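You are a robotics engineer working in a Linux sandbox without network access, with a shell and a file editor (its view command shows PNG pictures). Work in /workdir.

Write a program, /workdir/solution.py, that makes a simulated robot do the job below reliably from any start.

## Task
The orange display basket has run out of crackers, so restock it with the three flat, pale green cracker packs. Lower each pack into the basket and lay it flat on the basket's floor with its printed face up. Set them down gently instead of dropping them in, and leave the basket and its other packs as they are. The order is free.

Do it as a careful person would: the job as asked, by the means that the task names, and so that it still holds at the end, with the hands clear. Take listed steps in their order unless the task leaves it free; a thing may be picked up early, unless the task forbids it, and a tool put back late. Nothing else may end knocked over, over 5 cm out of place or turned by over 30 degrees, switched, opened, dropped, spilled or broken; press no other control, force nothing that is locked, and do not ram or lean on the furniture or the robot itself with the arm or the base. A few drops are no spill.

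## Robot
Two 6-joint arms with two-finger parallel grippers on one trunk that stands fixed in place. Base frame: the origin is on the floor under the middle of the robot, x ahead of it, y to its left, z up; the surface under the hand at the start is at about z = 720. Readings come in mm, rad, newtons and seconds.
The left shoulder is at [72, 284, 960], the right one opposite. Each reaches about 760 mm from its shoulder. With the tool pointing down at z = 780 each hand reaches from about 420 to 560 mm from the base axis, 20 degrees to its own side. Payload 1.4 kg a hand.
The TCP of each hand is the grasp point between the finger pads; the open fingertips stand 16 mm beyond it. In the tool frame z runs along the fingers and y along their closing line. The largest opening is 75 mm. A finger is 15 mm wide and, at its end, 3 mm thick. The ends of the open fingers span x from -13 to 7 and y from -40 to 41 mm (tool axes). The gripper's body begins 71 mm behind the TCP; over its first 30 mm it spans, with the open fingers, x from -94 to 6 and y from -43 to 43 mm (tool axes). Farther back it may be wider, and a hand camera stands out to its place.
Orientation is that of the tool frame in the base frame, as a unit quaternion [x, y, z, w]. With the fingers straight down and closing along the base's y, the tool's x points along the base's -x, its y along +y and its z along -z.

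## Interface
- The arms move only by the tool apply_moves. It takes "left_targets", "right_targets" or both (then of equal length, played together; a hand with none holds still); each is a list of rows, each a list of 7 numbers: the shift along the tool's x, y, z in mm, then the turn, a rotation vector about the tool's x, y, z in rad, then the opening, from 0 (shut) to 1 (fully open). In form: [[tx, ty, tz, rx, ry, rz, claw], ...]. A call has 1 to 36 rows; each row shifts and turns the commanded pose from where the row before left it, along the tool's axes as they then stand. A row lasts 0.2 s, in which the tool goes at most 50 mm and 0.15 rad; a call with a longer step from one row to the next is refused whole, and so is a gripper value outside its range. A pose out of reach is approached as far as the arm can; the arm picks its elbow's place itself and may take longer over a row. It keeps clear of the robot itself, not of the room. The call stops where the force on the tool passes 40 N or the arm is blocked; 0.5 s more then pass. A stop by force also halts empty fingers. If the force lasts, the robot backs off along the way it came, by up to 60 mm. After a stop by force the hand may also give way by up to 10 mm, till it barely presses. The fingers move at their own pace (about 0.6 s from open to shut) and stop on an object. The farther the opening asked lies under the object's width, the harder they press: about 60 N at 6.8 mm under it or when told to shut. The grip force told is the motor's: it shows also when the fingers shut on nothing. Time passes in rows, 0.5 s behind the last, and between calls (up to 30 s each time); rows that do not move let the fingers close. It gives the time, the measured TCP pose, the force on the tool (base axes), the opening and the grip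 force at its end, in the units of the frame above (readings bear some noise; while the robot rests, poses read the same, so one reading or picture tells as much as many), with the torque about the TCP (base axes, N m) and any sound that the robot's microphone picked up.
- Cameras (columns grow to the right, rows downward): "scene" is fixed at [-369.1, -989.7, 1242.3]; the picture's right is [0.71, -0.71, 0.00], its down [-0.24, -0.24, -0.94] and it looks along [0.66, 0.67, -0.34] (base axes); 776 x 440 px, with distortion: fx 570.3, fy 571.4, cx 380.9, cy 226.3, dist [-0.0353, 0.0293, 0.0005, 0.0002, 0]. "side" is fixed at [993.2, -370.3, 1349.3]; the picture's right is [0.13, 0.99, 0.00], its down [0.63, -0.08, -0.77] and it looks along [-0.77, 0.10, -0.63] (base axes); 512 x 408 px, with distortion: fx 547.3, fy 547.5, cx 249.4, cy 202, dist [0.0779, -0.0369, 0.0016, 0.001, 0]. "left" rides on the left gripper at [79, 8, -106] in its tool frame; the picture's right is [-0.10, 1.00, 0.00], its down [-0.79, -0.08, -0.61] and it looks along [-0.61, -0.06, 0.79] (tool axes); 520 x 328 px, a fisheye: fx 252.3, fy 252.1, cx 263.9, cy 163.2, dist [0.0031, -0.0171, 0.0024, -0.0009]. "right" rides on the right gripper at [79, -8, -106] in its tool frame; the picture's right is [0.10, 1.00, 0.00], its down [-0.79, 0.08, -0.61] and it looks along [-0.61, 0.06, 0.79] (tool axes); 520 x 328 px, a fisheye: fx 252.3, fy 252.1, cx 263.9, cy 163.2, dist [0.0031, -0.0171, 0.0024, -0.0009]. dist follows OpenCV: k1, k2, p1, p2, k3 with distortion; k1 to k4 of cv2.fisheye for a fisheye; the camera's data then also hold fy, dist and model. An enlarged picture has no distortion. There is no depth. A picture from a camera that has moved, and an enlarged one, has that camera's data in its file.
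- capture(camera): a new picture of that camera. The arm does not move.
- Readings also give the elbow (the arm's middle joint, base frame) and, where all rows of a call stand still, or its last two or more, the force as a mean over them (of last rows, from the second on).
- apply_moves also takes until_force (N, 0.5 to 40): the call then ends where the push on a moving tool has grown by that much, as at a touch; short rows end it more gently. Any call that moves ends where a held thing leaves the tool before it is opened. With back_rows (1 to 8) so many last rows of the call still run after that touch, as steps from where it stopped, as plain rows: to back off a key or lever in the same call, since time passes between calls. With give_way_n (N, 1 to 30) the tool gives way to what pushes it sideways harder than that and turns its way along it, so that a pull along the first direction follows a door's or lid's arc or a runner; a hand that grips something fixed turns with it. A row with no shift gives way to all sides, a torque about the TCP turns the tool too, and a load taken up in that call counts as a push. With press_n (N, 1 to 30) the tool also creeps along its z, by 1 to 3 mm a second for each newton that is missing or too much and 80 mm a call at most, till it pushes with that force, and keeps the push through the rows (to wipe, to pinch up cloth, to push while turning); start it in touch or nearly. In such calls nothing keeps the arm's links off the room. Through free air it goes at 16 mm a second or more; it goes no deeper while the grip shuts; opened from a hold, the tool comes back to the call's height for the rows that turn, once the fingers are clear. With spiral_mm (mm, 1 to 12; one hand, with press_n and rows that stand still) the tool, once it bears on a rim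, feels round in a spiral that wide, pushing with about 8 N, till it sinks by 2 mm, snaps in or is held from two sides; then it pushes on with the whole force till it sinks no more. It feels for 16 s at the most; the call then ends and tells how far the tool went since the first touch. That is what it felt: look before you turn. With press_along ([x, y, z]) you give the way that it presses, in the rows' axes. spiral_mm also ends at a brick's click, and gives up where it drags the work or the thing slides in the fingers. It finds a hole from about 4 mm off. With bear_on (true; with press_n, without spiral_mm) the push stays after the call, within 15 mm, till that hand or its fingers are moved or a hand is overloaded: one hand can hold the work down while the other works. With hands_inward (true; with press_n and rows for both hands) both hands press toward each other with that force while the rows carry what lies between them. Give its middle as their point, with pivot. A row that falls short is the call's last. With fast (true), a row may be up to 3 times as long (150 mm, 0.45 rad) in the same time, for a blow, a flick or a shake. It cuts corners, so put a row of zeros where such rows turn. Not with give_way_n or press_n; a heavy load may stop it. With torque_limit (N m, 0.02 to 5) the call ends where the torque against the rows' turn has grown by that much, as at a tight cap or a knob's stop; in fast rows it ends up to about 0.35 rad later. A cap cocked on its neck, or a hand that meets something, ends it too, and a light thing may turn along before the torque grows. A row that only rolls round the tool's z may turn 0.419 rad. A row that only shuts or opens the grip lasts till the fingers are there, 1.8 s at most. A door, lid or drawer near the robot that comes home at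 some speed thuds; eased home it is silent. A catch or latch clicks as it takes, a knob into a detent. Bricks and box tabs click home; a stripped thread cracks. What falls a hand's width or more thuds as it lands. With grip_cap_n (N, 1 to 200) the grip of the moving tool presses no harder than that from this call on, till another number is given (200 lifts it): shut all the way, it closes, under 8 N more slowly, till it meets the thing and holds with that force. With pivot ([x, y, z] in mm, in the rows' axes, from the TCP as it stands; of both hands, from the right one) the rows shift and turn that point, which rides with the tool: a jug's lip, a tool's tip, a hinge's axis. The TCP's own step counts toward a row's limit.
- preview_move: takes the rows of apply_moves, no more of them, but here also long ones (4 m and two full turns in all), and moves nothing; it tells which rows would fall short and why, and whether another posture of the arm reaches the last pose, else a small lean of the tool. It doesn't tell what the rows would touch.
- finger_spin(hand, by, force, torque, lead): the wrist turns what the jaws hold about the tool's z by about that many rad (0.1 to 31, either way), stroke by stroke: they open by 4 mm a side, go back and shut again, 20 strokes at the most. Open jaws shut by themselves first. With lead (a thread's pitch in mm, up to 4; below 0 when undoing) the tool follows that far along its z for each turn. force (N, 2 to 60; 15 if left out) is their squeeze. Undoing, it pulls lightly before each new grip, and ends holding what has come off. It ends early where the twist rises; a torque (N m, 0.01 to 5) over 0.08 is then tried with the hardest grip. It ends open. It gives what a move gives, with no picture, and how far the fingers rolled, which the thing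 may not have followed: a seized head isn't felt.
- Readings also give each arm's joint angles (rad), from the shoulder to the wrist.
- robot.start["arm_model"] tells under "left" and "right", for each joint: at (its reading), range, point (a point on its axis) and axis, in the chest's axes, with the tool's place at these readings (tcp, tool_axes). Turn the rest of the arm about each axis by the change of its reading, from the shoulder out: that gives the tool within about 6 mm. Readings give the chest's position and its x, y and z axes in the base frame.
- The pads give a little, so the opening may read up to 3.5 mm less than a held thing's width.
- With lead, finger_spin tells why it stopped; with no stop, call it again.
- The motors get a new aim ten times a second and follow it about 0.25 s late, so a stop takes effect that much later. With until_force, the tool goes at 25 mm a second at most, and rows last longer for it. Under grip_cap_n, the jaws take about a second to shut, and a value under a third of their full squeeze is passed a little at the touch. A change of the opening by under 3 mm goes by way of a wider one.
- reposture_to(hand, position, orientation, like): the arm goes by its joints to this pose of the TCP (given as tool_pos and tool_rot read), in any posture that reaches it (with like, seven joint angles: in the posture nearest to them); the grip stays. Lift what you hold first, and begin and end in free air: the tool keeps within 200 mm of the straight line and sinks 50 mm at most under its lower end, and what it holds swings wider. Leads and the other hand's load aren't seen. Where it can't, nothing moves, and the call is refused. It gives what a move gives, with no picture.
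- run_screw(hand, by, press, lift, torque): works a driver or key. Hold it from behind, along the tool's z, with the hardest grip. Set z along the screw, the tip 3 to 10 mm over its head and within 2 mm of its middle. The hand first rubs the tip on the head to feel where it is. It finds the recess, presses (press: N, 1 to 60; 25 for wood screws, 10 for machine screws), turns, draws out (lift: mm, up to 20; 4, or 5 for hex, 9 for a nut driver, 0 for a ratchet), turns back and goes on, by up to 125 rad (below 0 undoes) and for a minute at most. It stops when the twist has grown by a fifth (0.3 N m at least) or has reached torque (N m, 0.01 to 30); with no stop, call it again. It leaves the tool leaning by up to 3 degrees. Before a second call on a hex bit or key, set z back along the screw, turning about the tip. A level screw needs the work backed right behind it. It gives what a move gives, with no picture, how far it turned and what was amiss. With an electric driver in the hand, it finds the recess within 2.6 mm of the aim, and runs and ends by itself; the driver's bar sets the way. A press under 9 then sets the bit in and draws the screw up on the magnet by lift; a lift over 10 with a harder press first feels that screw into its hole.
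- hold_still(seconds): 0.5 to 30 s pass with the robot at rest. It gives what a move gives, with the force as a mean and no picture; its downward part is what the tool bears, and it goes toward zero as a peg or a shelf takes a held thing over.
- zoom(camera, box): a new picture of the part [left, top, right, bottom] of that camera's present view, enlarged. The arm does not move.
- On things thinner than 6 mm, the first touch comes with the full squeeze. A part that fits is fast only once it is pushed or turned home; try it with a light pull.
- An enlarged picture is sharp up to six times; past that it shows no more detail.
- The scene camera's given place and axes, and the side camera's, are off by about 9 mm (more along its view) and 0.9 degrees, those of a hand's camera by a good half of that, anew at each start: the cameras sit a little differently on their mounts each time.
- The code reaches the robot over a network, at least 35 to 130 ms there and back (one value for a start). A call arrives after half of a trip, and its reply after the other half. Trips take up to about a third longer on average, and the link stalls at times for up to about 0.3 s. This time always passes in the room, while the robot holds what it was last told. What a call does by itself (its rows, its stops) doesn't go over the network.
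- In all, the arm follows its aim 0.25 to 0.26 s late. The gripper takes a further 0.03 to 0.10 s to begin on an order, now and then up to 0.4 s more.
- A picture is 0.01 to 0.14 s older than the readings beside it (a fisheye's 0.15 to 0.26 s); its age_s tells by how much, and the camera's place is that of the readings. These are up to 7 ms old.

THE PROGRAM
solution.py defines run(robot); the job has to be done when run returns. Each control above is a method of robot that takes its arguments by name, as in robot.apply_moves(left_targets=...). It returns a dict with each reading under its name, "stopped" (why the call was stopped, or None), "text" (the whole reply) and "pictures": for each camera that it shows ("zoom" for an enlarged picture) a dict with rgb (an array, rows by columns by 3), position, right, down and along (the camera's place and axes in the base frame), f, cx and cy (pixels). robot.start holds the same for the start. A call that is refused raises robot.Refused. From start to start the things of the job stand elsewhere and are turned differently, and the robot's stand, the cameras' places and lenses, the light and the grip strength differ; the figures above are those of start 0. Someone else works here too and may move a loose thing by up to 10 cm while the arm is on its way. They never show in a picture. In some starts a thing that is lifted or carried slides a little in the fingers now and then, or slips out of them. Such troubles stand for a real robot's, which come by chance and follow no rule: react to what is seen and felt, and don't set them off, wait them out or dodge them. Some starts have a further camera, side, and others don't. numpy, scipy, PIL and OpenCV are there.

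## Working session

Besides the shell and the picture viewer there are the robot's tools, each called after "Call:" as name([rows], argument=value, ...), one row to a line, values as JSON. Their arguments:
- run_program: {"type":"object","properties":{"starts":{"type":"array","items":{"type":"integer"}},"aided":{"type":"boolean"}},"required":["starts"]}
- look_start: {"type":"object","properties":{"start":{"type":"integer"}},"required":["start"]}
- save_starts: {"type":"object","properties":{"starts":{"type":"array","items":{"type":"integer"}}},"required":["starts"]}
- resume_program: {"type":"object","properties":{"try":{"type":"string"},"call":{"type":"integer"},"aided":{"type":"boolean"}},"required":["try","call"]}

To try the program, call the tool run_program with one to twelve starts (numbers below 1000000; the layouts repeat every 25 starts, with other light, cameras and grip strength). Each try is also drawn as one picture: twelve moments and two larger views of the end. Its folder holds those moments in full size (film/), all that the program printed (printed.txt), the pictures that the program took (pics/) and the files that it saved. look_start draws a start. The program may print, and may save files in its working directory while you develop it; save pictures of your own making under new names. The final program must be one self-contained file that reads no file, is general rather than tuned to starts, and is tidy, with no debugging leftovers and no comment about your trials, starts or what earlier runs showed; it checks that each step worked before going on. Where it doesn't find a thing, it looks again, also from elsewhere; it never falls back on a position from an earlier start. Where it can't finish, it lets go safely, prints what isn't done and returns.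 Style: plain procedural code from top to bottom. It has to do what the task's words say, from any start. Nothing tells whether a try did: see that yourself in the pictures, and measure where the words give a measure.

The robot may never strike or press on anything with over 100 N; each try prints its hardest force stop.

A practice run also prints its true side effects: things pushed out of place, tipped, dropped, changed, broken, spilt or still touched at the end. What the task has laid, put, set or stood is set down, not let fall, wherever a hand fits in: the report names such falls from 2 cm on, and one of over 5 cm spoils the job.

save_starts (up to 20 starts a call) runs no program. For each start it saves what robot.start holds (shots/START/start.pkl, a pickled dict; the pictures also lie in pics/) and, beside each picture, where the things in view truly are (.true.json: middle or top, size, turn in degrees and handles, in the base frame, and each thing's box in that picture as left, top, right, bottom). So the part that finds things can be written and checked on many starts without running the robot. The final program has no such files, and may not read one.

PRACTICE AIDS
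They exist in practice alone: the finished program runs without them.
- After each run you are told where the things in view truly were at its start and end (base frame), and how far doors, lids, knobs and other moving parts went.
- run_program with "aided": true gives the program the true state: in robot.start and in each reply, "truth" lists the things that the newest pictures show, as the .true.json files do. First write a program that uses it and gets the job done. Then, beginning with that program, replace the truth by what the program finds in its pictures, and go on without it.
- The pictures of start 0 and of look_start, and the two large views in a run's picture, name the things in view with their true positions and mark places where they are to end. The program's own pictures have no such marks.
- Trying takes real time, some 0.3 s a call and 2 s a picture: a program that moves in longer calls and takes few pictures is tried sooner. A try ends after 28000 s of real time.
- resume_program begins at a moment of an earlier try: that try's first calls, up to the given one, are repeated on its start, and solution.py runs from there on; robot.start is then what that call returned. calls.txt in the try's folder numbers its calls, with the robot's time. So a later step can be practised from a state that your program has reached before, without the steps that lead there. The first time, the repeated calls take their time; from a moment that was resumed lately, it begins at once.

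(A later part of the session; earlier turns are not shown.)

```bash
cd /workdir && wc -l src/*.py && cat src/p1_geometry.py src/p2_vision.py
```

```text
  197 src/p1_geometry.py
  295 src/p2_vision.py
  214 src/p3_planning.py
  148 src/p4_motion.py
  280 src/p5_job.py
 1134 total
"""Restock the orange display basket with the three pale green cracker packs.

The right hand does the work and finds everything with its own camera; the left hand is parked.
Lengths are in mm and angles in rad. The place of a thing is [x, y, z of its underside, yaw].
"""
import itertools

import cv2
import numpy as np
from scipy.ndimage import distance_transform_edt, map_coordinates
from scipy.optimize import least_squares
from scipy.spatial.transform import Rotation

TABLE_Z = 720.0
PACK_COUNT = 3
PACK_HALF = np.array([46.0, 34.0])
PACK_THICK = 11.0

BASKET_HALF = np.array([184.0, 147.0])      # inside of the walls, at their foot
BASKET_FLARE = 0.118                        # the walls lean out by this much for each mm of height
BASKET_CORNER = 28.0
BASKET_LIP = 27.0
BASKET_HEIGHT = 165.0
FLOOR_HALF = np.array([176.0, 125.0])       # the flat mesh floor
FLOOR_Z = TABLE_Z + 6.0
STOCK_HEIGHTS = (61.0, 73.0)                # tops of the upright red and lilac packs

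OPENING = 75.0
TIP = 16.0                                  # the fingertips stand this far beyond the TCP
TIP_CORNERS = np.array([[4.0, -38.7, TIP], [4.0, 38.7, TIP]])
TIP_OUTLINE = np.array([[4.0, 0.0, TIP], [-8.0, 0.0, TIP]])
WRIST_MOTOR = (64.0, 45.0)                  # a ball round it: how far outward of the wrist, and its radius
UP = np.array([0.0, 0.0, 1.0])

GRIP_FORCE = 55.0
CARRY_Z = 935.0                             # the hand and its load pass over the basket's rim at this height
LEANS = (0.0, 0.1, 0.2, 0.3, 0.4, 0.5)      # of the hand that holds a level pack
SLIDE_HOLDS = [(0.3, 0), (0.45, 0), (0.55, 0), (0.1, 0), (0.55, -14), (0.65, -10), (0.65, -18), (0.65, -25)]
SLIDE_OPENING = 30.0
SAFE_CORNER = np.array([460.0, -540.0])     # nothing is slid past this toward the table's edges

ROOM_CELL = 4.0                             # the grid on which clearances are reckoned
ROOM_CORNER = np.array([120.0, -720.0, TABLE_Z])
ROOM_CELLS = np.array([185, 230, 60])

# Poses to look from, as x, y, z, heading and lean of the hand; later ones serve when earlier ones don't.
TABLE_VIEWS = [(320, -440, 990, 0.0, 0.0), (430, -440, 970, 0.0, 0.15), (230, -420, 990, 0.0, -0.1),
               (330, -560, 970, -0.6, 0.1), (530, -380, 945, 0.0, 0.35)]
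BASKET_VIEWS = [(390, -100, 975, 0.0, 0.1), (300, -100, 990, 0.0, 0.0), (450, -200, 950, 1.3, 0.1),
                (330, 0, 960, 0.6, 0.2)]
LEFT_REST = np.array([300.0, 300.0, 1000.0])


# ---------------------------------------------------------------- geometry

def turn(vector):
    return cv2.Rodrigues(np.asarray(vector, float))[0]


def turn_vector(matrix):
    return Rotation.from_matrix(matrix).as_rotvec()


def yawed(angle):
    return turn(UP * angle)


def unit(vectors):
    return vectors / np.maximum(np.linalg.norm(vectors, axis=-1, keepdims=True), 1e-9)


def nearest_yaw(yaw, like):
    """A pack has the same outline after half a turn: give the yaw that is nearest to like."""
    return like + (yaw - like + np.pi / 2) % np.pi - np.pi / 2


def hand_axes(heading, lean=0.0):
    """Tool axes with a level closing line and the fingers leaning from straight down toward heading."""
    return yawed(heading) @ turn([0, -lean, 0]) @ np.diag([-1.0, 1.0, -1.0])


def heading_of(axes):
    return np.arctan2(-axes[0, 1], axes[1, 1])


def to_base(place, points):
    return np.asarray(points) @ yawed(place[3]).T + place[:3]


def to_local(place, points):
    return (np.asarray(points) - place[:3]) @ yawed(place[3])


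def places_in_base(frame, places):
    places = np.reshape(places, (-1, 4))
    return np.column_stack([to_base(frame, places[:, :3]), places[:, 3] + frame[3]])


def distance(place, other):
    return np.linalg.norm(place[:2] - other[:2])


def grid(*values):
    return np.array(list(itertools.product(*values)), float)


def along_loop(corners, spacing):
    """Evenly spaced points on a closed polygon, and its direction at each."""
    sides = np.roll(corners, -1, axis=0) - corners
    ends = np.cumsum(np.linalg.norm(sides, axis=1))
    walked = np.arange(spacing / 2, ends[-1], spacing)
    side = np.searchsorted(ends, walked)
    tangents = unit(sides)[side]
    return (corners + sides)[side] - tangents * (ends[side] - walked)[:, None], tangents


# ---------------------------------------------------------------- shapes

PACK_HULL = np.vstack([grid([-46, 46], [-33.5, 33.5], [5.5]),
                       grid([-38, 38], [-33, 33], [3, 8]),
                       grid([-36, 36], [-30.5, 30.5], [0, PACK_THICK])])

MESH_WINDOWS = np.array(
    [[[side * (BASKET_HALF[0] + BASKET_FLARE * z), y, z] for y, z in [(-77, 25), (95, 25), (101, 140), (-83, 140)]]
     for side in (-1, 1)]
    + [[[x, side * (BASKET_HALF[1] + BASKET_FLARE * z), z] for x, z in [(-148, 10), (148, 10), (151, top), (-151, top)]]
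       for side, top in [(-1, 73), (1, 140)]]
    + [[[x, y, FLOOR_Z - TABLE_Z] for x, y in [(177, 128), (-177, 128), (-177, -137), (177, -137)]]])


def basket_foot(spacing):
    """Points round the foot of the wall, the outward direction and the wall's height at each."""
    corners = [[*((BASKET_HALF - BASKET_CORNER) * np.sign([np.cos(a), np.sin(a)])
                  + BASKET_CORNER * np.array([np.cos(a), np.sin(a)])), 0.0]
               for a in np.radians(np.arange(2.5, 360, 5))]
    foot, tangents = along_loop(np.array(corners), spacing)
    heights = np.interp(foot[:, 1], [-147, -135, -109, -76], [75, 115, 149, BASKET_HEIGHT])
    return foot, np.cross(tangents, UP), heights[:, None]


def basket_edges():
    """Borders of the basket's solid parts: points, tangents and the direction to the open side."""
    foot, outward, heights = basket_foot(10)
    inner = foot + heights * (UP + BASKET_FLARE * outward)
    tangents = unit(np.roll(inner, -1, axis=0) - np.roll(inner, 1, axis=0))
    edges = [(inner, tangents, -outward), (inner + BASKET_LIP * outward - 3 * UP, tangents, outward)]
    for window in MESH_WINDOWS:
        points, tangents = along_loop(window, 12)
        inward = window.mean(axis=0) - points
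        edges.append((points, tangents, unit(inward - tangents * np.sum(inward * tangents, axis=1, keepdims=True))))
    return [np.vstack(part) for part in zip(*edges)]


def basket_patches():
    """Small quadrilaterals that make up the basket's solid parts."""
    foot, outward, heights = basket_foot(12)
    wall = UP + BASKET_FLARE * outward
    sill, lintel = heights / 2, heights / 2
    for window in MESH_WINDOWS[:4]:
        beside = np.linalg.norm(foot - window[:2].mean(axis=0), axis=1) < np.linalg.norm(window[1] - window[0]) / 2
        sill[beside], lintel[beside] = window[:, 2].min(), window[:, 2].max()
    mesh = np.clip(foot, MESH_WINDOWS[4].min(axis=0), MESH_WINDOWS[4].max(axis=0))
    rim = foot + heights * wall
    lip = rim + BASKET_LIP * outward - 3 * UP
    strips = [(mesh, foot), (foot, foot + sill * wall), (foot + lintel * wall, rim), (rim, lip)]
    return np.vstack([np.stack([a, np.roll(a, 1, axis=0), np.roll(b, 1, axis=0), b], axis=1) for a, b in strips])


def pack_edges(eye):
    """A pack's outline as seen from eye: points, tangents and the outward direction."""
    ahead = unit(-eye)
    across = np.linalg.svd(ahead[None])[2][1:]
    flat = (PACK_HULL - eye) @ across.T / ((PACK_HULL - eye) @ ahead)[:, None]
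    outline = PACK_HULL[cv2.convexHull(np.float32(flat * 1000), returnPoints=False).ravel()]
    points, tangents = along_loop(outline, 3)
    return points, tangents, unit(points - UP * PACK_THICK / 2)


def finger_solids(width):
    """Convex pieces of the fingers and their rail, in the tool frame."""
    solids = [grid([-92, -8], [y, y + 15], [-59, -100]) for y in range(-60, 60, 15)]
    for side in (-1, 1):
        cuts = [grid(x, [side * width / 2, side * (width / 2 + thick)], z) for x, thick, z in
                [([-8, 4], 2.5, [TIP]), ([-20, 7], 5, [3]), ([-35, 7], 9, [-17]), ([-70, 7], 20, [-47, -60])]]
        solids += [np.vstack(pair) for pair in zip(cuts, cuts[1:])]
    return solids


def hand_balls():
    """Balls (x, y, z, radius) that cover the open hand, in the tool frame."""
    depths = np.linspace(TIP, -47, 8)
    backs = np.interp(depths, [-47, -17, 0, TIP], [-70, -35, -20, -8])
    sides = OPENING / 2 + np.interp(depths, [-47, -17, 0, TIP], [20, 9, 5, 2.5])
    fingers = [grid([back, back / 2, 5], [-side, side], [z], [0]) for back, side, z in zip(backs, sides, depths)]
    rail = grid(np.linspace(-92, 4, 5), np.linspace(-58, 58, 6), [-50, -66], [0])
    body = grid([-44], [0], np.arange(-100, -250, -28), [35])
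    return np.vstack([*fingers, rail, body, [[30, -4, -105, 14], [58, -8, -112, 14], [87, -8, -116, 22]]])
# ---------------------------------------------------------------- pictures

def project(view, points):
    """Pixels at which points of the base frame show."""
    local = (np.asarray(points) - view["position"]) @ np.array([view["right"], view["down"], view["along"]]).T
    if view.get("model") == "fisheye":
        radius = np.maximum(np.hypot(local[..., 0], local[..., 1]), 1e-9)
        angle = np.minimum(np.arctan2(radius, local[..., 2]), 1.5)
        scale = angle * np.polyval([*view["dist"][::-1], 1.0], angle ** 2) / radius
    else:
        scale = 1 / np.maximum(local[..., 2], 1.0)
    return local[..., :2] * scale[..., None] * [view["f"], view.get("fy", view["f"])] + [view["cx"], view["cy"]]


def sample(image, pixels):
    return map_coordinates(image, [pixels[..., 1], pixels[..., 0]], order=1, output=np.float32)


def in_sight(view, pixels):
    return sample(view["clear"], pixels) > 0.99


def disc(size):
    return cv2.getStructuringElement(cv2.MORPH_ELLIPSE, (size, size))


def ramp(values, zero, one):
    return np.clip((values - zero) / (one - zero), 0, 1)


def table_gains(rgb):
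    """Gains that make the table, the largest pale surface in the picture, a neutral grey."""
    colours = rgb.reshape(-1, 3).astype(float)
    high, low = colours.max(axis=1), colours.min(axis=1)
    pale = (high > 0.7 * np.percentile(high, 85)) & (high < 252) & (low > 0.7 * high)
    if pale.sum() < 500:
        return np.ones(3)
    tint = np.median(colours[pale] / colours[pale, 1:2], axis=0)
    return tint.max() / tint


def make_view(picture, hand):
    """A hand picture with balanced colours, its true place on the hand and a mask of what the hand leaves clear."""
    tcp, axes = hand["tcp"], hand["axes"]
    view = dict(picture, tcp=tcp, position=picture["position"] + axes @ hand["mount_shift"])
    ceiling = np.where(picture["rgb"].max(axis=2, keepdims=True) < 250, np.inf, 255)  # glare stays white
    view["colour"] = cv2.GaussianBlur(np.float32(np.minimum(picture["rgb"] * hand["gains"], ceiling)), (0, 0), 0.8)
    clear = np.ones(picture["rgb"].shape[:2], np.uint8)
    if view.get("model") == "fisheye":
        rows, columns = np.indices(clear.shape)
        clear[np.hypot(columns - view["cx"], rows - view["cy"]) > 1.02 * view["f"]] = 0
    for solid in [*finger_solids(hand["width"]), *hand["held"]]:
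        cv2.fillConvexPoly(clear, cv2.convexHull(np.int32(project(view, tcp + solid @ axes.T))), 0)
    view["clear"] = cv2.erode(clear, disc(7))
    red, green, blue = cv2.split(view["colour"])
    over_red, over_blue = (green - red) / (green + 10), (green - blue) / (green + 10)
    view["green"] = (ramp(np.minimum(over_red, 0.02 + 1.4 * over_blue), 0.01, 0.12)
                     * ramp(np.maximum(over_red, over_blue), 0.55, 0.4) * ramp(green, 35, 60))
    return view


def warm_colours(view):
    """How much each pixel is the yellow orange of the basket, and how much a red orange."""
    red, green, blue = cv2.split(view["colour"])
    hue = (green - blue) / np.maximum(red - blue, 1)
    strong = ramp((red - blue) / (red + 10), 0.3, 0.7) * ramp(red, 35, 65)
    return strong * ramp(hue, 0.44, 0.52) * ramp(hue, 1.15, 1.05), strong * ramp(hue, 0.47, 0.41)


def solid_orange(view):
    return cv2.morphologyEx(warm_colours(view)[0], cv2.MORPH_OPEN, disc(7))


def view_in_frame(view, origin, axes):
    """The same view, told in a frame with that origin and those axes."""
    points = {key: (view[key] - origin) @ axes for key in ("tcp", "position")}
    return dict(view, **points, **{key: view[key] @ axes for key in ("right", "down", "along")})


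def with_bleached_packs(view):
    """On the basket's mesh, a solid white patch is part of a pack in sunlight. The view is in the basket's frame."""
    white = np.float32(view["rgb"].min(axis=2) > max(0.8 * view["rgb"].max(), 140))
    size = int(11 * view["f"] / (-view["position"] @ view["along"])) * 2 + 1
    solid = cv2.morphologyEx(cv2.morphologyEx(np.maximum(white, view["green"]), cv2.MORPH_OPEN, disc(3)), cv2.MORPH_OPEN, disc(size))
    return dict(view, green=np.maximum(view["green"], solid))


def mount_shift_from(pictures, tcp, axes):
    """How far the camera sits off its given place (tool axes), or None if the open fingertips aren't clear.

    The pictures are enlarged ones from different places, so that only the fingers are dark in all of them.
    """
    picture = pictures[-1]
    light = cv2.GaussianBlur(np.float32(np.max([each["rgb"] for each in pictures], axis=(0, 3))), (0, 0), 0.8)
    rays = []
    for corner in TIP_CORNERS:
        left, top = np.int32(project(picture, tcp + axes @ corner)) - 50
        window = light[top:top + 150, left:left + 100]
        finger, behind = np.percentile(window[-50:], 15), np.median(window[:50])
        dark = cv2.morphologyEx(np.uint8(window < 0.55 * finger + 0.45 * behind), cv2.MORPH_OPEN, disc(3))
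        labels = cv2.connectedComponents(dark)[1]
        rows, columns = np.nonzero(labels == np.bincount(labels[-1], dark[-1]).argmax())
        if rows.min() == 0 or np.ptp(columns[rows <= rows.min() + 8]) > 24:
            return None
        column, row = left + columns[rows <= rows.min() + 2].mean(), top + rows.min() - 0.5
        ray = (picture["along"] * picture["f"] + picture["right"] * (column - picture["cx"])
               + picture["down"] * (row - picture["cy"]))
        rays.append(unit(ray @ axes))
    across = [np.eye(3) - np.outer(ray, ray) for ray in rays]
    eye = np.linalg.solve(sum(across), sum(a @ corner for a, corner in zip(across, TIP_CORNERS)))
    shift = eye - (picture["position"] - tcp) @ axes
    misses = np.linalg.norm(across[0] @ (eye - TIP_CORNERS[0]))
    return shift if misses < 1.2 and np.linalg.norm(shift) < 25 else None


# ---------------------------------------------------------------- finding things

def shown_at(view, place, tilt, points):
    """Pixels of a thing's own points, when it seems tilted about the TCP by that turn."""
    return project(view, (to_base(place, points) - view["tcp"]) @ turn(tilt).T + view["tcp"])


def edge_normals(at, further, outside):
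    normals = unit(further - at)[:, ::-1] * [1, -1]
    return normals * np.sign(np.sum(normals * (outside - at), axis=1, keepdims=True))


def fit_shape(view, image, edges_of, guess, reaches, height_doubt=6.0, tilt_doubt=0.04):
    """Pull a shape's edges onto the steps in image, searching as many mm to each side as reaches lists.

    Gives the place, the tilt (a turn about the TCP by which the thing seems off level; for a level
    thing it is the error of the hand's reading), and the shares of the edges that are seen and matched.
    """
    def pixels(state, points):
        return shown_at(view, state[:4], [*state[4:], 0], points)

    prior = np.array([*guess[:4], 0.0, 0.0])
    doubt = np.array([40, 40, height_doubt, 0.4, tilt_doubt, tilt_doubt])
    state = prior
    for reach in reaches:
        eye = to_local(state, (view["position"] - view["tcp"]) @ turn([*state[4:], 0]) + view["tcp"])
        points, tangents, outward = edges_of(eye, lambda local: pixels(state, local))
        at = pixels(state, points)
        normals = edge_normals(at, pixels(state, points + tangents), pixels(state, points + outward))
        scale = view["f"] / np.median(np.linalg.norm(points - eye, axis=1))
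        span = max(reach * scale, 3.0)
        offsets = np.arange(-span, span + 0.1, 0.25)
        probes = at[:, None] + offsets[:, None] * normals[:, None]
        before, after = probes - 2 * normals[:, None], probes + 2 * normals[:, None]
        steps = (sample(image, before) - sample(image, after)) * in_sight(view, before) * in_sight(view, after)
        best = np.argmax(steps * (1 - 0.4 * (offsets / span) ** 2), axis=1)
        strength = steps[np.arange(len(at)), best]
        weights = np.maximum(steps - 0.6 * strength[:, None], 0) * (np.abs(offsets - offsets[best, None]) < 4) + 1e-9
        found = at + normals * (weights @ offsets / weights.sum(axis=1))[:, None]
        seen = in_sight(view, at - 3 * normals) & in_sight(view, at + 3 * normals)
        used = seen & (strength > 0.25)
        noise = max(0.15 * span, 0.8)

        def misses(change):
            return np.sum((pixels(prior + change * doubt, points) - found) * normals, axis=1)[used] / noise

        def cost(change):
            miss = misses(change)
            return np.concatenate([0.6 * np.sign(miss) * np.sqrt(np.log1p(miss ** 2)), change])

        change = least_squares(cost, (state - prior) / doubt, method="lm", max_nfev=150).x
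        state = prior + change * doubt
    matched = np.sum(np.abs(misses(change)) < 2)
    return {"place": state[:4], "tilt": np.array([*state[4:], 0.0]), "seen": seen.mean(), "matched": matched / len(at)}


def fit_pack(view, guess, **doubts):
    """The pack near guess, or None if the picture doesn't bear it out."""
    fit = fit_shape(view, view["green"], lambda eye, _: pack_edges(eye), guess, (14, 8, 4, 3), **doubts)
    face = shown_at(view, fit["place"], fit["tilt"], grid(range(-40, 41, 4), range(-28, 29, 4), [PACK_THICK]))
    red, green, _ = [np.median(sample(plane, face)) for plane in cv2.split(view["colour"])]
    pale = red >= 0.7 * green
    fit['pale'] = red / (green + 1e-6)  # DEV
    return fit if pale and fit["matched"] > max(0.4, 0.6 * fit["seen"]) else None


def find_packs(view, low, high, level, **doubts):
    """All packs that the view shows lying flat between two corners, at about that height."""
    cell = 4.0
    xs, ys = np.meshgrid(np.arange(low[0], high[0], cell), np.arange(low[1], high[1], cell))
    pixels = project(view, np.stack([xs, ys, np.full_like(xs, level + 8)], axis=-1))
    green = sample(view["green"], pixels) * in_sight(view, pixels)
    reach = np.arange(-20, 21) * cell
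    around = grid(reach, reach, [0])[:, [1, 0, 2]]
    yaws = np.radians(np.arange(0, 180, 10))
    scores = []
    for yaw in yaws:
        outside = np.max(np.abs((around @ yawed(yaw))[:, :2]) - PACK_HALF, axis=1).reshape(len(reach), -1)
        inside, ring = (outside < 0) * (1.0 + (outside > -12)), (outside > 3) & (outside < 15)
        scores.append(cv2.filter2D(green, -1, np.float32(inside / inside.sum() - ring / ring.sum())))
    score, which = np.max(scores, axis=0), np.argmax(scores, axis=0)
    packs = []
    for _ in range(8):
        peak = np.unravel_index(score.argmax(), score.shape)
        if score[peak] < 0.3:
            break
        score[np.hypot(xs - xs[peak], ys - ys[peak]) < 58] = 0
        guesses = [[xs[peak], ys[peak], level, yaws[which[peak]] + extra] for extra in (0, np.pi / 2)]
        fits = [fit_pack(view, guess, **doubts) for guess in guesses]
        packs += sorted(filter(None, fits), key=lambda fit: -fit["matched"])[:1]
    return distinct(packs)


def distinct(packs):
    """Keep the best sighting of each pack."""
    kept = []
    for pack in sorted(packs, key=lambda fit: -fit["matched"]):
        if all(distance(pack["place"], other["place"]) > 50 for other in kept):
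            kept.append(pack)
    return kept


def fit_basket(view, guess):
    """The basket near guess, or None if the picture doesn't bear it out."""
    orange = solid_orange(view)
    patches = basket_patches()
    points, tangents, outward = basket_edges()

    def drawn(pixels):
        solid = np.zeros_like(view["clear"])
        for patch in np.int32(np.round(pixels(patches))):
            cv2.fillConvexPoly(solid, patch, 1)
        return solid

    def open_edges(_, pixels):
        solid, at = drawn(pixels), pixels(points)
        normals = edge_normals(at, pixels(points + tangents), pixels(points + outward))
        is_open = sample(solid, at + 4 * normals) + sample(solid, at + 9 * normals) < 0.5
        return points[is_open], tangents[is_open], outward[is_open]

    fit = fit_shape(view, orange, open_edges, [*guess[:2], TABLE_Z, guess[3]], (30, 22, 14, 9, 7))
    solid = drawn(lambda local: shown_at(view, fit["place"], fit["tilt"], local)) * view["clear"]
    fit["overlap"] = np.sum(solid * orange) / (np.sum(np.maximum(solid, orange * view["clear"])) + 1)
    return fit if fit["overlap"] > 0.4 and fit["matched"] > max(0.1, 0.4 * fit["seen"]) else None


def find_basket(view):
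    """Search the whole table for the basket's lip, then fit the likeliest places."""
    orange = cv2.GaussianBlur(solid_orange(view) * view["clear"], (0, 0), 7)
    foot, outward, heights = basket_foot(36)
    lip = foot + heights * (UP + BASKET_FLARE * outward) + outward * BASKET_LIP / 2
    rings = np.stack([lip, lip + 45 * outward, foot * 0.7])
    centres = grid(np.arange(300, 720, 20), np.arange(-360, 260, 20), [TABLE_Z])
    guesses = []
    for yaw in np.radians(np.arange(0, 360, 6)):
        on, beyond, within = sample(orange, project(view, centres[:, None, None] + rings @ yawed(yaw).T)).sum(axis=2).T
        score = on - beyond - 0.5 * within
        guesses.append((score.max(), [*centres[score.argmax()], yaw]))
    peaks = [guess for i, guess in enumerate(guesses) if guesses[i - 1][0] <= guess[0] >= guesses[(i + 1) % len(guesses)][0]]
    fits = [fit_basket(view, place) for _, place in sorted(peaks, reverse=True)[:6]]
    return max(filter(None, fits), key=lambda fit: fit["overlap"], default=None)


def stock_signs(view, points):
    """For each point: whether it is in sight, and whether it shows red, lilac, a cool grey or glare."""
    pixels = project(view, points)
    planes = [*cv2.split(view["colour"]), view["rgb"][..., 1]]
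    red, green, blue, light = [cv2.GaussianBlur(sample(plane, pixels), (0, 0), 1.5) for plane in planes]
    glare = light > max(0.88 * planes[-1].max(), 190)
    is_red = (red - blue > 0.45 * red) & (green - blue < 0.5 * (red - blue))
    signs = np.array([np.ones_like(glare), is_red, (blue > green) & ~glare, blue > 0.9 * green - 1, glare])
    return signs & in_sight(view, pixels)


def large_blobs(mask):
    _, labels, blobs, _ = cv2.connectedComponentsWithStats(cv2.dilate(mask, disc(17)))
    return mask * (blobs[labels, cv2.CC_STAT_AREA] > 2500)


def find_stock(views, glare_reach):
    """Top points of the red and the lilac packs in the basket, from views in the basket's frame.

    Sunlight bleaches them, so glare that adjoins them counts as more of them, for up to glare_reach.
    """
    xs, ys = np.meshgrid(np.arange(-184.0, 185, 2), np.arange(-146.0, 147, 2))
    red_tops, lilac_tops, feet = [
        np.stack([stock_signs(view, np.stack([xs, ys, np.full_like(xs, height - 3)], axis=-1))
                  for view in views], axis=1) for height in (*STOCK_HEIGHTS, 25)]
    standing = ~feet[0] | feet[1:].any(axis=0)

    def shown(signs, seen, share, size):
        mask = cv2.morphologyEx(np.uint8(np.sum(signs & standing, axis=0) > share * seen.sum(axis=0)), cv2.MORPH_CLOSE, disc(3))
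        return cv2.morphologyEx(mask, cv2.MORPH_OPEN, disc(size))

    red, lilac = shown(red_tops[1], red_tops[0], 0.3, 7), shown(lilac_tops[2], lilac_tops[0], 0.3, 3)
    beside = distance_transform_edt(large_blobs(red) == 0, 2) < glare_reach
    lilac |= shown(lilac_tops[2] | lilac_tops[4], lilac_tops[0], 0.6, 3) & beside
    lilac = cv2.dilate(lilac, np.ones((1, 11), np.uint8))  # their thin sealed ends hardly show
    taken = cv2.morphologyEx(large_blobs(red | lilac), cv2.MORPH_CLOSE, np.ones((31, 1), np.uint8)) > 0
    return np.column_stack([xs[taken], ys[taken], np.take(STOCK_HEIGHTS, lilac[taken])])
```

```bash
cd /workdir && cat src/p3_planning.py src/p4_motion.py
```

```text
# ---------------------------------------------------------------- planning

def arm_sizes(start, side):
    """Link lengths and joint zeros of an arm, whose second to fourth joints bend in one plane."""
    model = start["arm_model"][side]
    points, axes, angles = np.array(model["point"]), np.array(model["axis"]), model["at"]
    tool = np.array(model["tool_axes"])
    out = np.cross(axes[1], UP)
    wrist = points[5] + axes[5] * ((points[6] - points[5]) @ axes[5])
    links = np.array([points[3] - points[1], points[4] - points[3], wrist - points[4]])
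    slopes = [np.arctan2(link[2], link @ out) for link in (links[0], links[1], tool[2])]
    return {"base": np.array([*points[0][:2], points[1][2]]) + start["chest position"],
            "offset": (points[1] - points[0]) @ out, "lengths": np.linalg.norm(links, axis=1),
            "wrist": tool @ (wrist - model["tcp"]), "range": np.array(model["range"])[[0, 1, 3, 4, 5, 6]],
            "zeros": np.array([angles[1], angles[3], angles[4]]) + np.diff([0, *slopes])}


def arm_plane(sizes, tcps, axes):
    """For each TCP: the arm's outward direction, the last link's slope and normal, and the span of the two long links."""
    wrists = tcps + axes @ sizes["wrist"] - sizes["base"]
    out = unit(wrists * [1, 1, 0])
    slope = np.arctan2(axes[2, 2], out @ axes[:, 2])[..., None]
    span = wrists - sizes["lengths"][2] * (np.cos(slope) * out + np.sin(slope) * UP) - sizes["offset"] * out
    return out, slope, np.cos(slope) * UP - np.sin(slope) * out, span


def within_reach(sizes, tcps, axes, spare=0.1):
    """Which of the TCPs the arm reaches with these tool axes, with some travel to spare in every joint."""
    upper, fore, _ = sizes["lengths"]
    out, slope, normal, span = arm_plane(sizes, tcps, axes)
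    length = np.linalg.norm(span, axis=1)
    bend = np.arccos(np.clip((length ** 2 - upper ** 2 - fore ** 2) / (2 * upper * fore), -1, 1))
    lift = np.arcsin(span[:, 2] / length) + np.arctan2(fore * np.sin(bend), upper + fore * np.cos(bend))
    bends = sizes["zeros"] + np.column_stack([-lift, bend, lift - bend - slope[:, 0]])
    angles = np.column_stack([np.arctan2(out[:, 1], out[:, 0]), bends, np.arccos(np.cross(UP, out) @ axes[:, 2]),
                              np.arctan2(normal @ axes[:, 1], -normal @ axes[:, 0])])
    travel = np.minimum(angles - sizes["range"][:, 0], sizes["range"][:, 1] - angles).min(axis=1)
    return (travel > spare) & (bend > 0.2 + 2 * spare)


def pulled_in(sizes, tcps, axes):
    """The TCPs, each drawn toward the shoulder as far as it lies beyond the arm's reach."""
    drawn = np.array(tcps, float, ndmin=2)
    inward = -arm_plane(sizes, drawn, axes)[0]
    beyond = np.ones(len(drawn), bool)
    for _ in range(40):
        beyond[beyond] = ~within_reach(sizes, drawn[beyond], axes, spare=0.03)
        if not beyond.any():
            break
        drawn[beyond] += 4 * inward[beyond]
    return drawn.reshape(np.shape(tcps))


def basket_tops():
    """Points on the basket's walls and lip."""
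    foot, outward, heights = basket_foot(3)
    rim = foot + heights * (UP + BASKET_FLARE * outward)
    shares = np.linspace(0, 1, 9)[:, None, None]
    return np.vstack([*(foot + shares * (rim - foot)), *(rim + shares * BASKET_LIP * outward)])


def room_over(tops):
    """A grid of distances to the nearest obstacle, each of which reaches from its top point down to the table."""
    heights = np.full(ROOM_CELLS[:2], -1.0)
    cells = np.clip(np.int32(np.round((tops - ROOM_CORNER) / ROOM_CELL)), 0, ROOM_CELLS - 1)
    np.maximum.at(heights, (cells[:, 0], cells[:, 1]), cells[:, 2])
    return distance_transform_edt(np.arange(ROOM_CELLS[2]) > heights[..., None]) * ROOM_CELL


def room_at(room, points):
    return map_coordinates(room, np.moveaxis((points - ROOM_CORNER) / ROOM_CELL, -1, 0), order=1, mode="nearest")


def hand_clearance(sizes, room, tcps, axes):
    """The least gap to the obstacles while the hand comes down to each TCP; negative where it can't."""
    balls = hand_balls()
    gaps = np.where(within_reach(sizes, tcps, axes), 99.0, -99.0)
    for height in (0, 50, 100, 150):
        clear = gaps > 0
        way = pulled_in(sizes, tcps[clear] + UP * height, axes)
        motors = way + axes @ sizes["wrist"] + WRIST_MOTOR[0] * arm_plane(sizes, way, axes)[2]
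        centres = np.concatenate([way[:, None] + balls[:, :3] @ axes.T, motors[:, None]], axis=1)
        gaps[clear] = np.minimum(gaps[clear], np.min(room_at(room, centres) - [*balls[:, 3], WRIST_MOTOR[1]], axis=1))
    return gaps


def grip_point(places, axes, ahead=0.0):
    """The TCP at which the fingertips stand level with a pack's underside, so far ahead of its middle."""
    forward = np.cross(axes[:, 1], UP)
    lowest = (TIP_OUTLINE @ axes[2]).min()
    return places[..., :3] + ahead * forward - axes @ TIP_OUTLINE.mean(axis=0) * [1, 1, 0] - UP * lowest


def pack_gaps(places, others):
    """The gap between each of the first packs and each of the others."""
    def one_way(a, b):
        shift, yaw = b[None, :, :2] - a[:, None, :2], a[:, None, 3]
        along = np.abs(shift[..., 0] * np.cos(yaw) + shift[..., 1] * np.sin(yaw))
        across = np.abs(shift[..., 1] * np.cos(yaw) - shift[..., 0] * np.sin(yaw))
        cos, sin = np.abs(np.cos(b[:, 3] - yaw)), np.abs(np.sin(b[:, 3] - yaw))
        return np.maximum(along - PACK_HALF[0] * (1 + cos) - PACK_HALF[1] * sin,
                          across - PACK_HALF[1] * (1 + cos) - PACK_HALF[0] * sin)

    return np.maximum(one_way(places, others), one_way(others, places).T)


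def free_slots(sizes, room, basket):
    """Ways to lay a pack on the basket's floor: rows of its place, the hand's lean and the least gap."""
    found = []
    for quarter in range(4):
        half = FLOOR_HALF - PACK_HALF[::(-1) ** quarter] - 6
        local = grid(np.linspace(-half[0], half[0], 45), np.linspace(-half[1], half[1], 25), [FLOOR_Z - TABLE_Z])
        heading = basket[3] + quarter * np.pi / 2
        places = np.column_stack([to_base(basket, local), np.full(len(local), heading)])
        outline = along_loop(PACK_HULL[[0, 1, 3, 2]], 16)[0] @ yawed(heading).T
        pack_gap = room_at(room, places[:, None, :3] + outline).min(axis=1)
        places, pack_gap = places[pack_gap > 0], pack_gap[pack_gap > 0]
        for lean in LEANS:
            axes = hand_axes(heading, lean)
            gap = np.minimum(pack_gap, hand_clearance(sizes, room, grip_point(places, axes), axes))
            found.append(np.column_stack([places, np.full(len(places), lean), gap])[gap > 0])
    return np.vstack(found)


def best_slots(slots, laid, count):
    """Slots that leave about the most room for count more packs in all: one for each lean, the best first."""
    worth = slots[:, 5] - 8 * np.abs(slots[:, 4] - 0.15)
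    beside = pack_gaps(slots, laid).min(axis=1, initial=99)
    found, least = {}, 2
    for margin in range(30, 0, -1):
        if margin < least:
            break
        spacing = 7 + 0.65 * margin
        fit = slots[(worth > margin) & (beside > spacing)]
        _, first, which = np.unique(np.round(fit[:, :2]) @ [1, 1j], return_index=True, return_inverse=True)
        apart = np.float32(pack_gaps(fit[first], fit[first]) > spacing)
        ways = [np.eye(len(first)), apart, apart @ apart * apart][count - 1].sum(axis=1)[which]
        for slot in fit[np.argsort(-ways * fit[:, 5])][:np.count_nonzero(ways)]:
            found.setdefault(slot[4], slot)
            least = max(least, 0.8 * margin)
    return list(found.values())


def outside_packs(points, packs):
    """How far each point lies outside the nearest of the packs, seen from above."""
    gaps = [np.max(np.abs(to_local(pack, points)[..., :2]) - PACK_HALF, axis=-1) for pack in packs]
    return np.min([np.full(np.shape(points)[:-1], 99.0), *gaps], axis=0)


def can_grip(sizes, room, places, others, lean, margin):
    """Whether there is room to grip a pack at each of the places, whose yaw is the hand's heading."""
    axes = hand_axes(places[0, 3], lean)
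    fingers = places[:, None, :3] + grid([-12, 0, 14], [-42, 42], [0]) @ yawed(places[0, 3]).T
    return ((hand_clearance(sizes, room, grip_point(places, axes), axes) > margin)
            & (outside_packs(fingers, others).min(axis=1) > 5))


def both_ways(place):
    """A pack's place with either end taken as its front."""
    return [np.array([*place[:3], nearest_yaw(place[3], like)]) for like in (-np.pi / 2, np.pi / 2)]


def plan_grip(sizes, room, pack, others, lean, margin):
    """The pack's place, with the yaw at which the hand can grip it; None if there is none."""
    ways = [way for way in both_ways(pack) if can_grip(sizes, room, way[None], others, lean, margin)[0]]
    return min(ways, key=lambda way: abs(way[3]), default=None)


def useful_shifts(sizes, room, pack, others, lean, margin):
    """Straight, unhindered shifts after which a pack can be gripped, the shortest first."""
    shifts = grid(np.arange(-300, 101, 15), np.arange(-180, 121, 15), [0], [0])
    shifts = shifts[np.argsort(np.linalg.norm(shifts, axis=1))][1:]
    shifts = shifts[np.all((pack + shifts)[:, :2] >= np.minimum(pack[:2], SAFE_CORNER), axis=1)]
    least_gaps = np.minimum(pack_gaps(pack[None], others) - 2, 6)
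    for share in np.linspace(0, 1, 9):
        shifts = shifts[np.all(pack_gaps(pack + share * shifts, others) >= least_gaps, axis=1)]
    if not len(shifts):
        return shifts[:, :3]
    errors = np.array([[0, 0, 0, 0], [30, 0, 0, 0], [0, 15, 0, 0], [-10, -10, 0, 0]])
    good = [[can_grip(sizes, room, way + shifts + error, others, lean, margin) for error in errors]
            for way in both_ways(pack)]
    return shifts[np.all(good, axis=1).any(axis=0), :3]


def plan_slide(sizes, room, pack, others, lean, margin):
    """How to slide a pack to where it can be gripped: heading, lean, fingertips' offset and shift; or None."""
    shifts = useful_shifts(sizes, room, pack, others, lean, margin)
    bearing = np.arctan2(*(pack[:2] - sizes["base"][:2])[::-1])
    for (tip_lean, ahead), swing in itertools.product(SLIDE_HOLDS, (0, 0.3, -0.3, 0.7, -0.7, 1.1, 1.5)):
        axes = hand_axes(bearing + swing, tip_lean)
        press = grip_point(pack, axes, ahead) + UP * PACK_THICK
        free = shifts
        for share in (0, 0.3, 0.6, 1):
            free = free[hand_clearance(sizes, room, press + share * free, axes) > margin]
        if len(free):
            return bearing + swing, tip_lean, ahead, free[0]
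    return None


def plan_step(sizes, room, slots, packs, caution):
    """The next thing to do: a grip with the slot that it suits, else a slide; None if there is neither."""
    choices = [(pack, np.delete(packs, i, axis=0)) for i, pack in enumerate(packs)]
    for margin in (32 + caution, 24, 16):
        for slot, (pack, others) in itertools.product(slots, choices):
            grip = plan_grip(sizes, room, pack, others, slot[4], margin)
            if grip is not None:
                return {"pack": grip, "slot": slot}
        for (pack, others), slot in itertools.product(choices, sorted(slots, key=lambda slot: -slot[4])[:3]):
            slide = plan_slide(sizes, room, pack, others, slot[4], margin)
            if slide:
                return {"pack": pack, "slide": slide}
    return None


# ---------------------------------------------------------------- moving and looking

def take_hand(robot, side):
    """The state of one hand: where it is (tcp, axes), where it is told to be (aim, aim_axes) and its grip."""
    hand = {"robot": robot, "side": side, "sizes": arm_sizes(robot.start, side), "aim_known": True, "caution": 0.0,
            "claw": 1.0, "held": [], "gains": np.ones(3), "mount_shift": np.zeros(3)}
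    read(hand, robot.start)
    hand["aim"], hand["aim_axes"] = hand["tcp"], hand["axes"]
    hand["lens"] = view_in_frame(dict(robot.start["pictures"][side], tcp=hand["tcp"]), hand["tcp"], hand["axes"])
    return hand


def read(hand, reply):
    hand["tcp"] = np.array(reply[hand["side"] + "_tool_pos"], float)
    hand["axes"] = Rotation.from_quat(reply[hand["side"] + "_tool_rot"]).as_matrix()
    hand["width"] = reply[hand["side"] + "_width"]
    hand["joints"] = reply[hand["side"] + "_joint angles"]


def follow(hand, poses, step=35.0, rest=1, **options):
    """Lead the aim through poses, pairs of TCP and axes. Tells whether the arm went without being stopped."""
    rows = []
    for tcp, axes in poses:
        shift, spin = tcp - hand["aim"], turn_vector(hand["aim_axes"].T @ axes)
        count = int(max(np.linalg.norm(shift) / step, np.linalg.norm(spin) / 0.14)) + 1
        for row in range(count):
            now = hand["aim_axes"] @ turn(spin * row / count)
            rows.append(np.concatenate([shift @ now / count, spin / count, [hand["claw"]]]).tolist())
        hand["aim"], hand["aim_axes"] = tcp, axes
    rows += [[0.0] * 6 + [hand["claw"]]] * rest
    for first in range(0, len(rows), 36):
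        reply = hand["robot"].apply_moves(**{hand["side"] + "_targets": rows[first:first + 36]}, **options)
        read(hand, reply)
        if reply["stopped"] or "out of reach" in reply["text"]:
            print("The arm didn't get to its aim:", reply["stopped"] or "it is out of reach")
            if reply["stopped"] or np.linalg.norm(hand["aim"] - hand["tcp"]) > 25:
                hand["aim"], hand["aim_axes"] = hand["tcp"], hand["axes"]
            hand["aim_known"] = False
            return False
    return True


def renew_aim(hand):
    """A move that was cut short leaves the aim unsure: in free air, set it to the measured pose."""
    tcp, axes = hand["tcp"], hand["axes"]
    try:
        read(hand, hand["robot"].reposture_to(hand=hand["side"], position=tcp.tolist(), like=list(hand["joints"]),
                                              orientation=Rotation.from_matrix(axes).as_quat().tolist()))
        hand.update(aim=tcp, aim_axes=axes, aim_known=True)
    except hand["robot"].Refused as refusal:
        print("The aim can't be set anew here:", refusal)


def set_claw(hand, opening):
    hand["claw"] = opening / OPENING
    follow(hand, [], rest=2, grip_cap_n=GRIP_FORCE)


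def rise(hand, height, step=25.0):
    """Go up to that height, as straight as the arm's reach allows."""
    heights = np.linspace(hand["aim"][2], max(height, hand["aim"][2]), 5)[1:]
    way = pulled_in(hand["sizes"], grid(hand["aim"][:1], hand["aim"][1:2], heights), hand["aim_axes"])
    return follow(hand, [(tcp, hand["aim_axes"]) for tcp in way], step)


def travel(hand, tcp, axes):
    """Go to a pose above the basket's rim, turning the hand by way of straight ahead."""
    if hand["aim"][2] < CARRY_Z - 1 and not rise(hand, CARRY_Z):
        return False
    if not hand["aim_known"]:
        renew_aim(hand)
    swing = heading_of(axes) - heading_of(hand["aim_axes"])
    bow = turn_vector((yawed(swing) @ hand["aim_axes"]).T @ axes)
    count = int(max(np.linalg.norm(tcp - hand["aim"]) / 30, (abs(swing) + np.linalg.norm(bow)) / 0.13)) + 1
    poses = []
    for share in np.linspace(0, 1, count + 1)[1:]:
        between = yawed(swing * share) @ hand["aim_axes"] @ turn(bow * share)
        poses.append((pulled_in(hand["sizes"], hand["aim"] + (tcp - hand["aim"]) * share, between), between))
    return follow(hand, poses, rest=2)


def sink(hand, tcp, axes):
    """Come down to a pose in stages. Tells whether nothing was in the way.

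    The aim moves by as much as the measured TCP is off, which makes up for the joints' sag and friction.
    """
    for height in np.linspace(hand["tcp"][2], tcp[2], int(abs(hand["tcp"][2] - tcp[2]) / 35) + 2)[1:]:
        shift = np.minimum(pulled_in(hand["sizes"], [*tcp[:2], height], axes) - hand["tcp"], [np.inf, np.inf, 0])
        if not follow(hand, [(hand["aim"] + shift, axes)], step=20) or np.linalg.norm(hand["tcp"] - hand["aim"]) > 22:
            dbg('    BLOCKED', hand['tcp'], hand['tcp'] - hand['aim'])
            return False
        dbg('    sink', hand['tcp'] - tcp, hand['tcp'] - hand['aim'])
    return True


def touch_down(hand, ground, axes):
    """Lower the TCP in small steps toward ground until the hand bears lightly on something near that height."""
    heights = [hand["tcp"][2] - ground[2]]
    while len(heights) < 25 and heights[-1] > -20:
        sinking = len(heights) == 1 or heights[-2] - heights[-1] > 1.5
        drift = (ground - hand["tcp"]) * [0.7, 0.7, 0] * sinking
        if not follow(hand, [(hand["aim"] + drift - 3.5 * UP, axes)], rest=0):
            return False
        heights.append(hand["tcp"][2] - ground[2])
        dbg('    td', (hand["tcp"] - ground) @ yawed(heading_of(axes)), hand["tcp"] - hand["aim"])
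        steps = 3 if heights[-1] < 9 else 6
        if len(heights) > steps and heights[-1 - steps] - heights[-1] < 2:
            return abs(heights[-1]) < 15
    return False


def lift_off(hand):
    """Draw the fingertips straight up, against the sideways jump of the joints as they reverse."""
    start, axes = hand["tcp"], hand["aim_axes"]
    outward = arm_plane(hand["sizes"], start, axes)[0]
    unloaded = np.array([*hand["aim"][:2], start[2] - 3])
    follow(hand, [(unloaded, axes), (unloaded + 6 * outward + 10 * UP, axes)], step=6, rest=0)
    dbg('    up', (hand["tcp"] - start) @ yawed(heading_of(hand['axes'])))
    for _ in range(6):
        follow(hand, [(hand["aim"] + (start - hand["tcp"]) * [0.7, 0.7, 0] + 7 * UP, axes)], rest=0)
        dbg('    up', (hand["tcp"] - start) @ yawed(heading_of(hand['axes'])))
        if hand["tcp"][2] > start[2] + PACK_THICK:
            break


def enlarged(hand, middle, size):
    """An enlarged picture of a square part of the hand camera's view."""
    room = np.array(hand["lens"]["rgb"].shape[1::-1])
    size = int(min(size, *room))
    left, top = np.int32(np.clip(np.subtract(middle, size / 2), 0, room - size)).tolist()
    return hand["robot"].zoom(camera=hand["side"], box=[left, top, left + size, top + size])["pictures"]["zoom"]


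def look(hand):
    return make_view(hand["robot"].capture(camera=hand["side"])["pictures"][hand["side"]], hand)


def look_closely(hand, place, half):
    """A view of just the rectangle round a place, which is sharper and better exposed than the whole."""
    corners = to_base(place, grid([-half[0], half[0]], [-half[1], half[1]], [0]))
    pixels = project(hand["lens"], (corners - hand["tcp"]) @ hand["axes"] - hand["mount_shift"])
    pixels = np.clip(pixels, 0, hand["lens"]["rgb"].shape[1::-1])
    picture = enlarged(hand, (pixels.min(axis=0) + pixels.max(axis=0)) / 2, max(np.ptp(pixels, axis=0).max(), 80))
    halved = {key: picture[key] / 2 - shift for key, shift in [("f", 0), ("cx", 0.25), ("cy", 0.25)]}
    halved["rgb"] = cv2.resize(picture["rgb"], None, fx=0.5, fy=0.5, interpolation=cv2.INTER_AREA)
    return make_view(dict(picture, **halved), hand)
```

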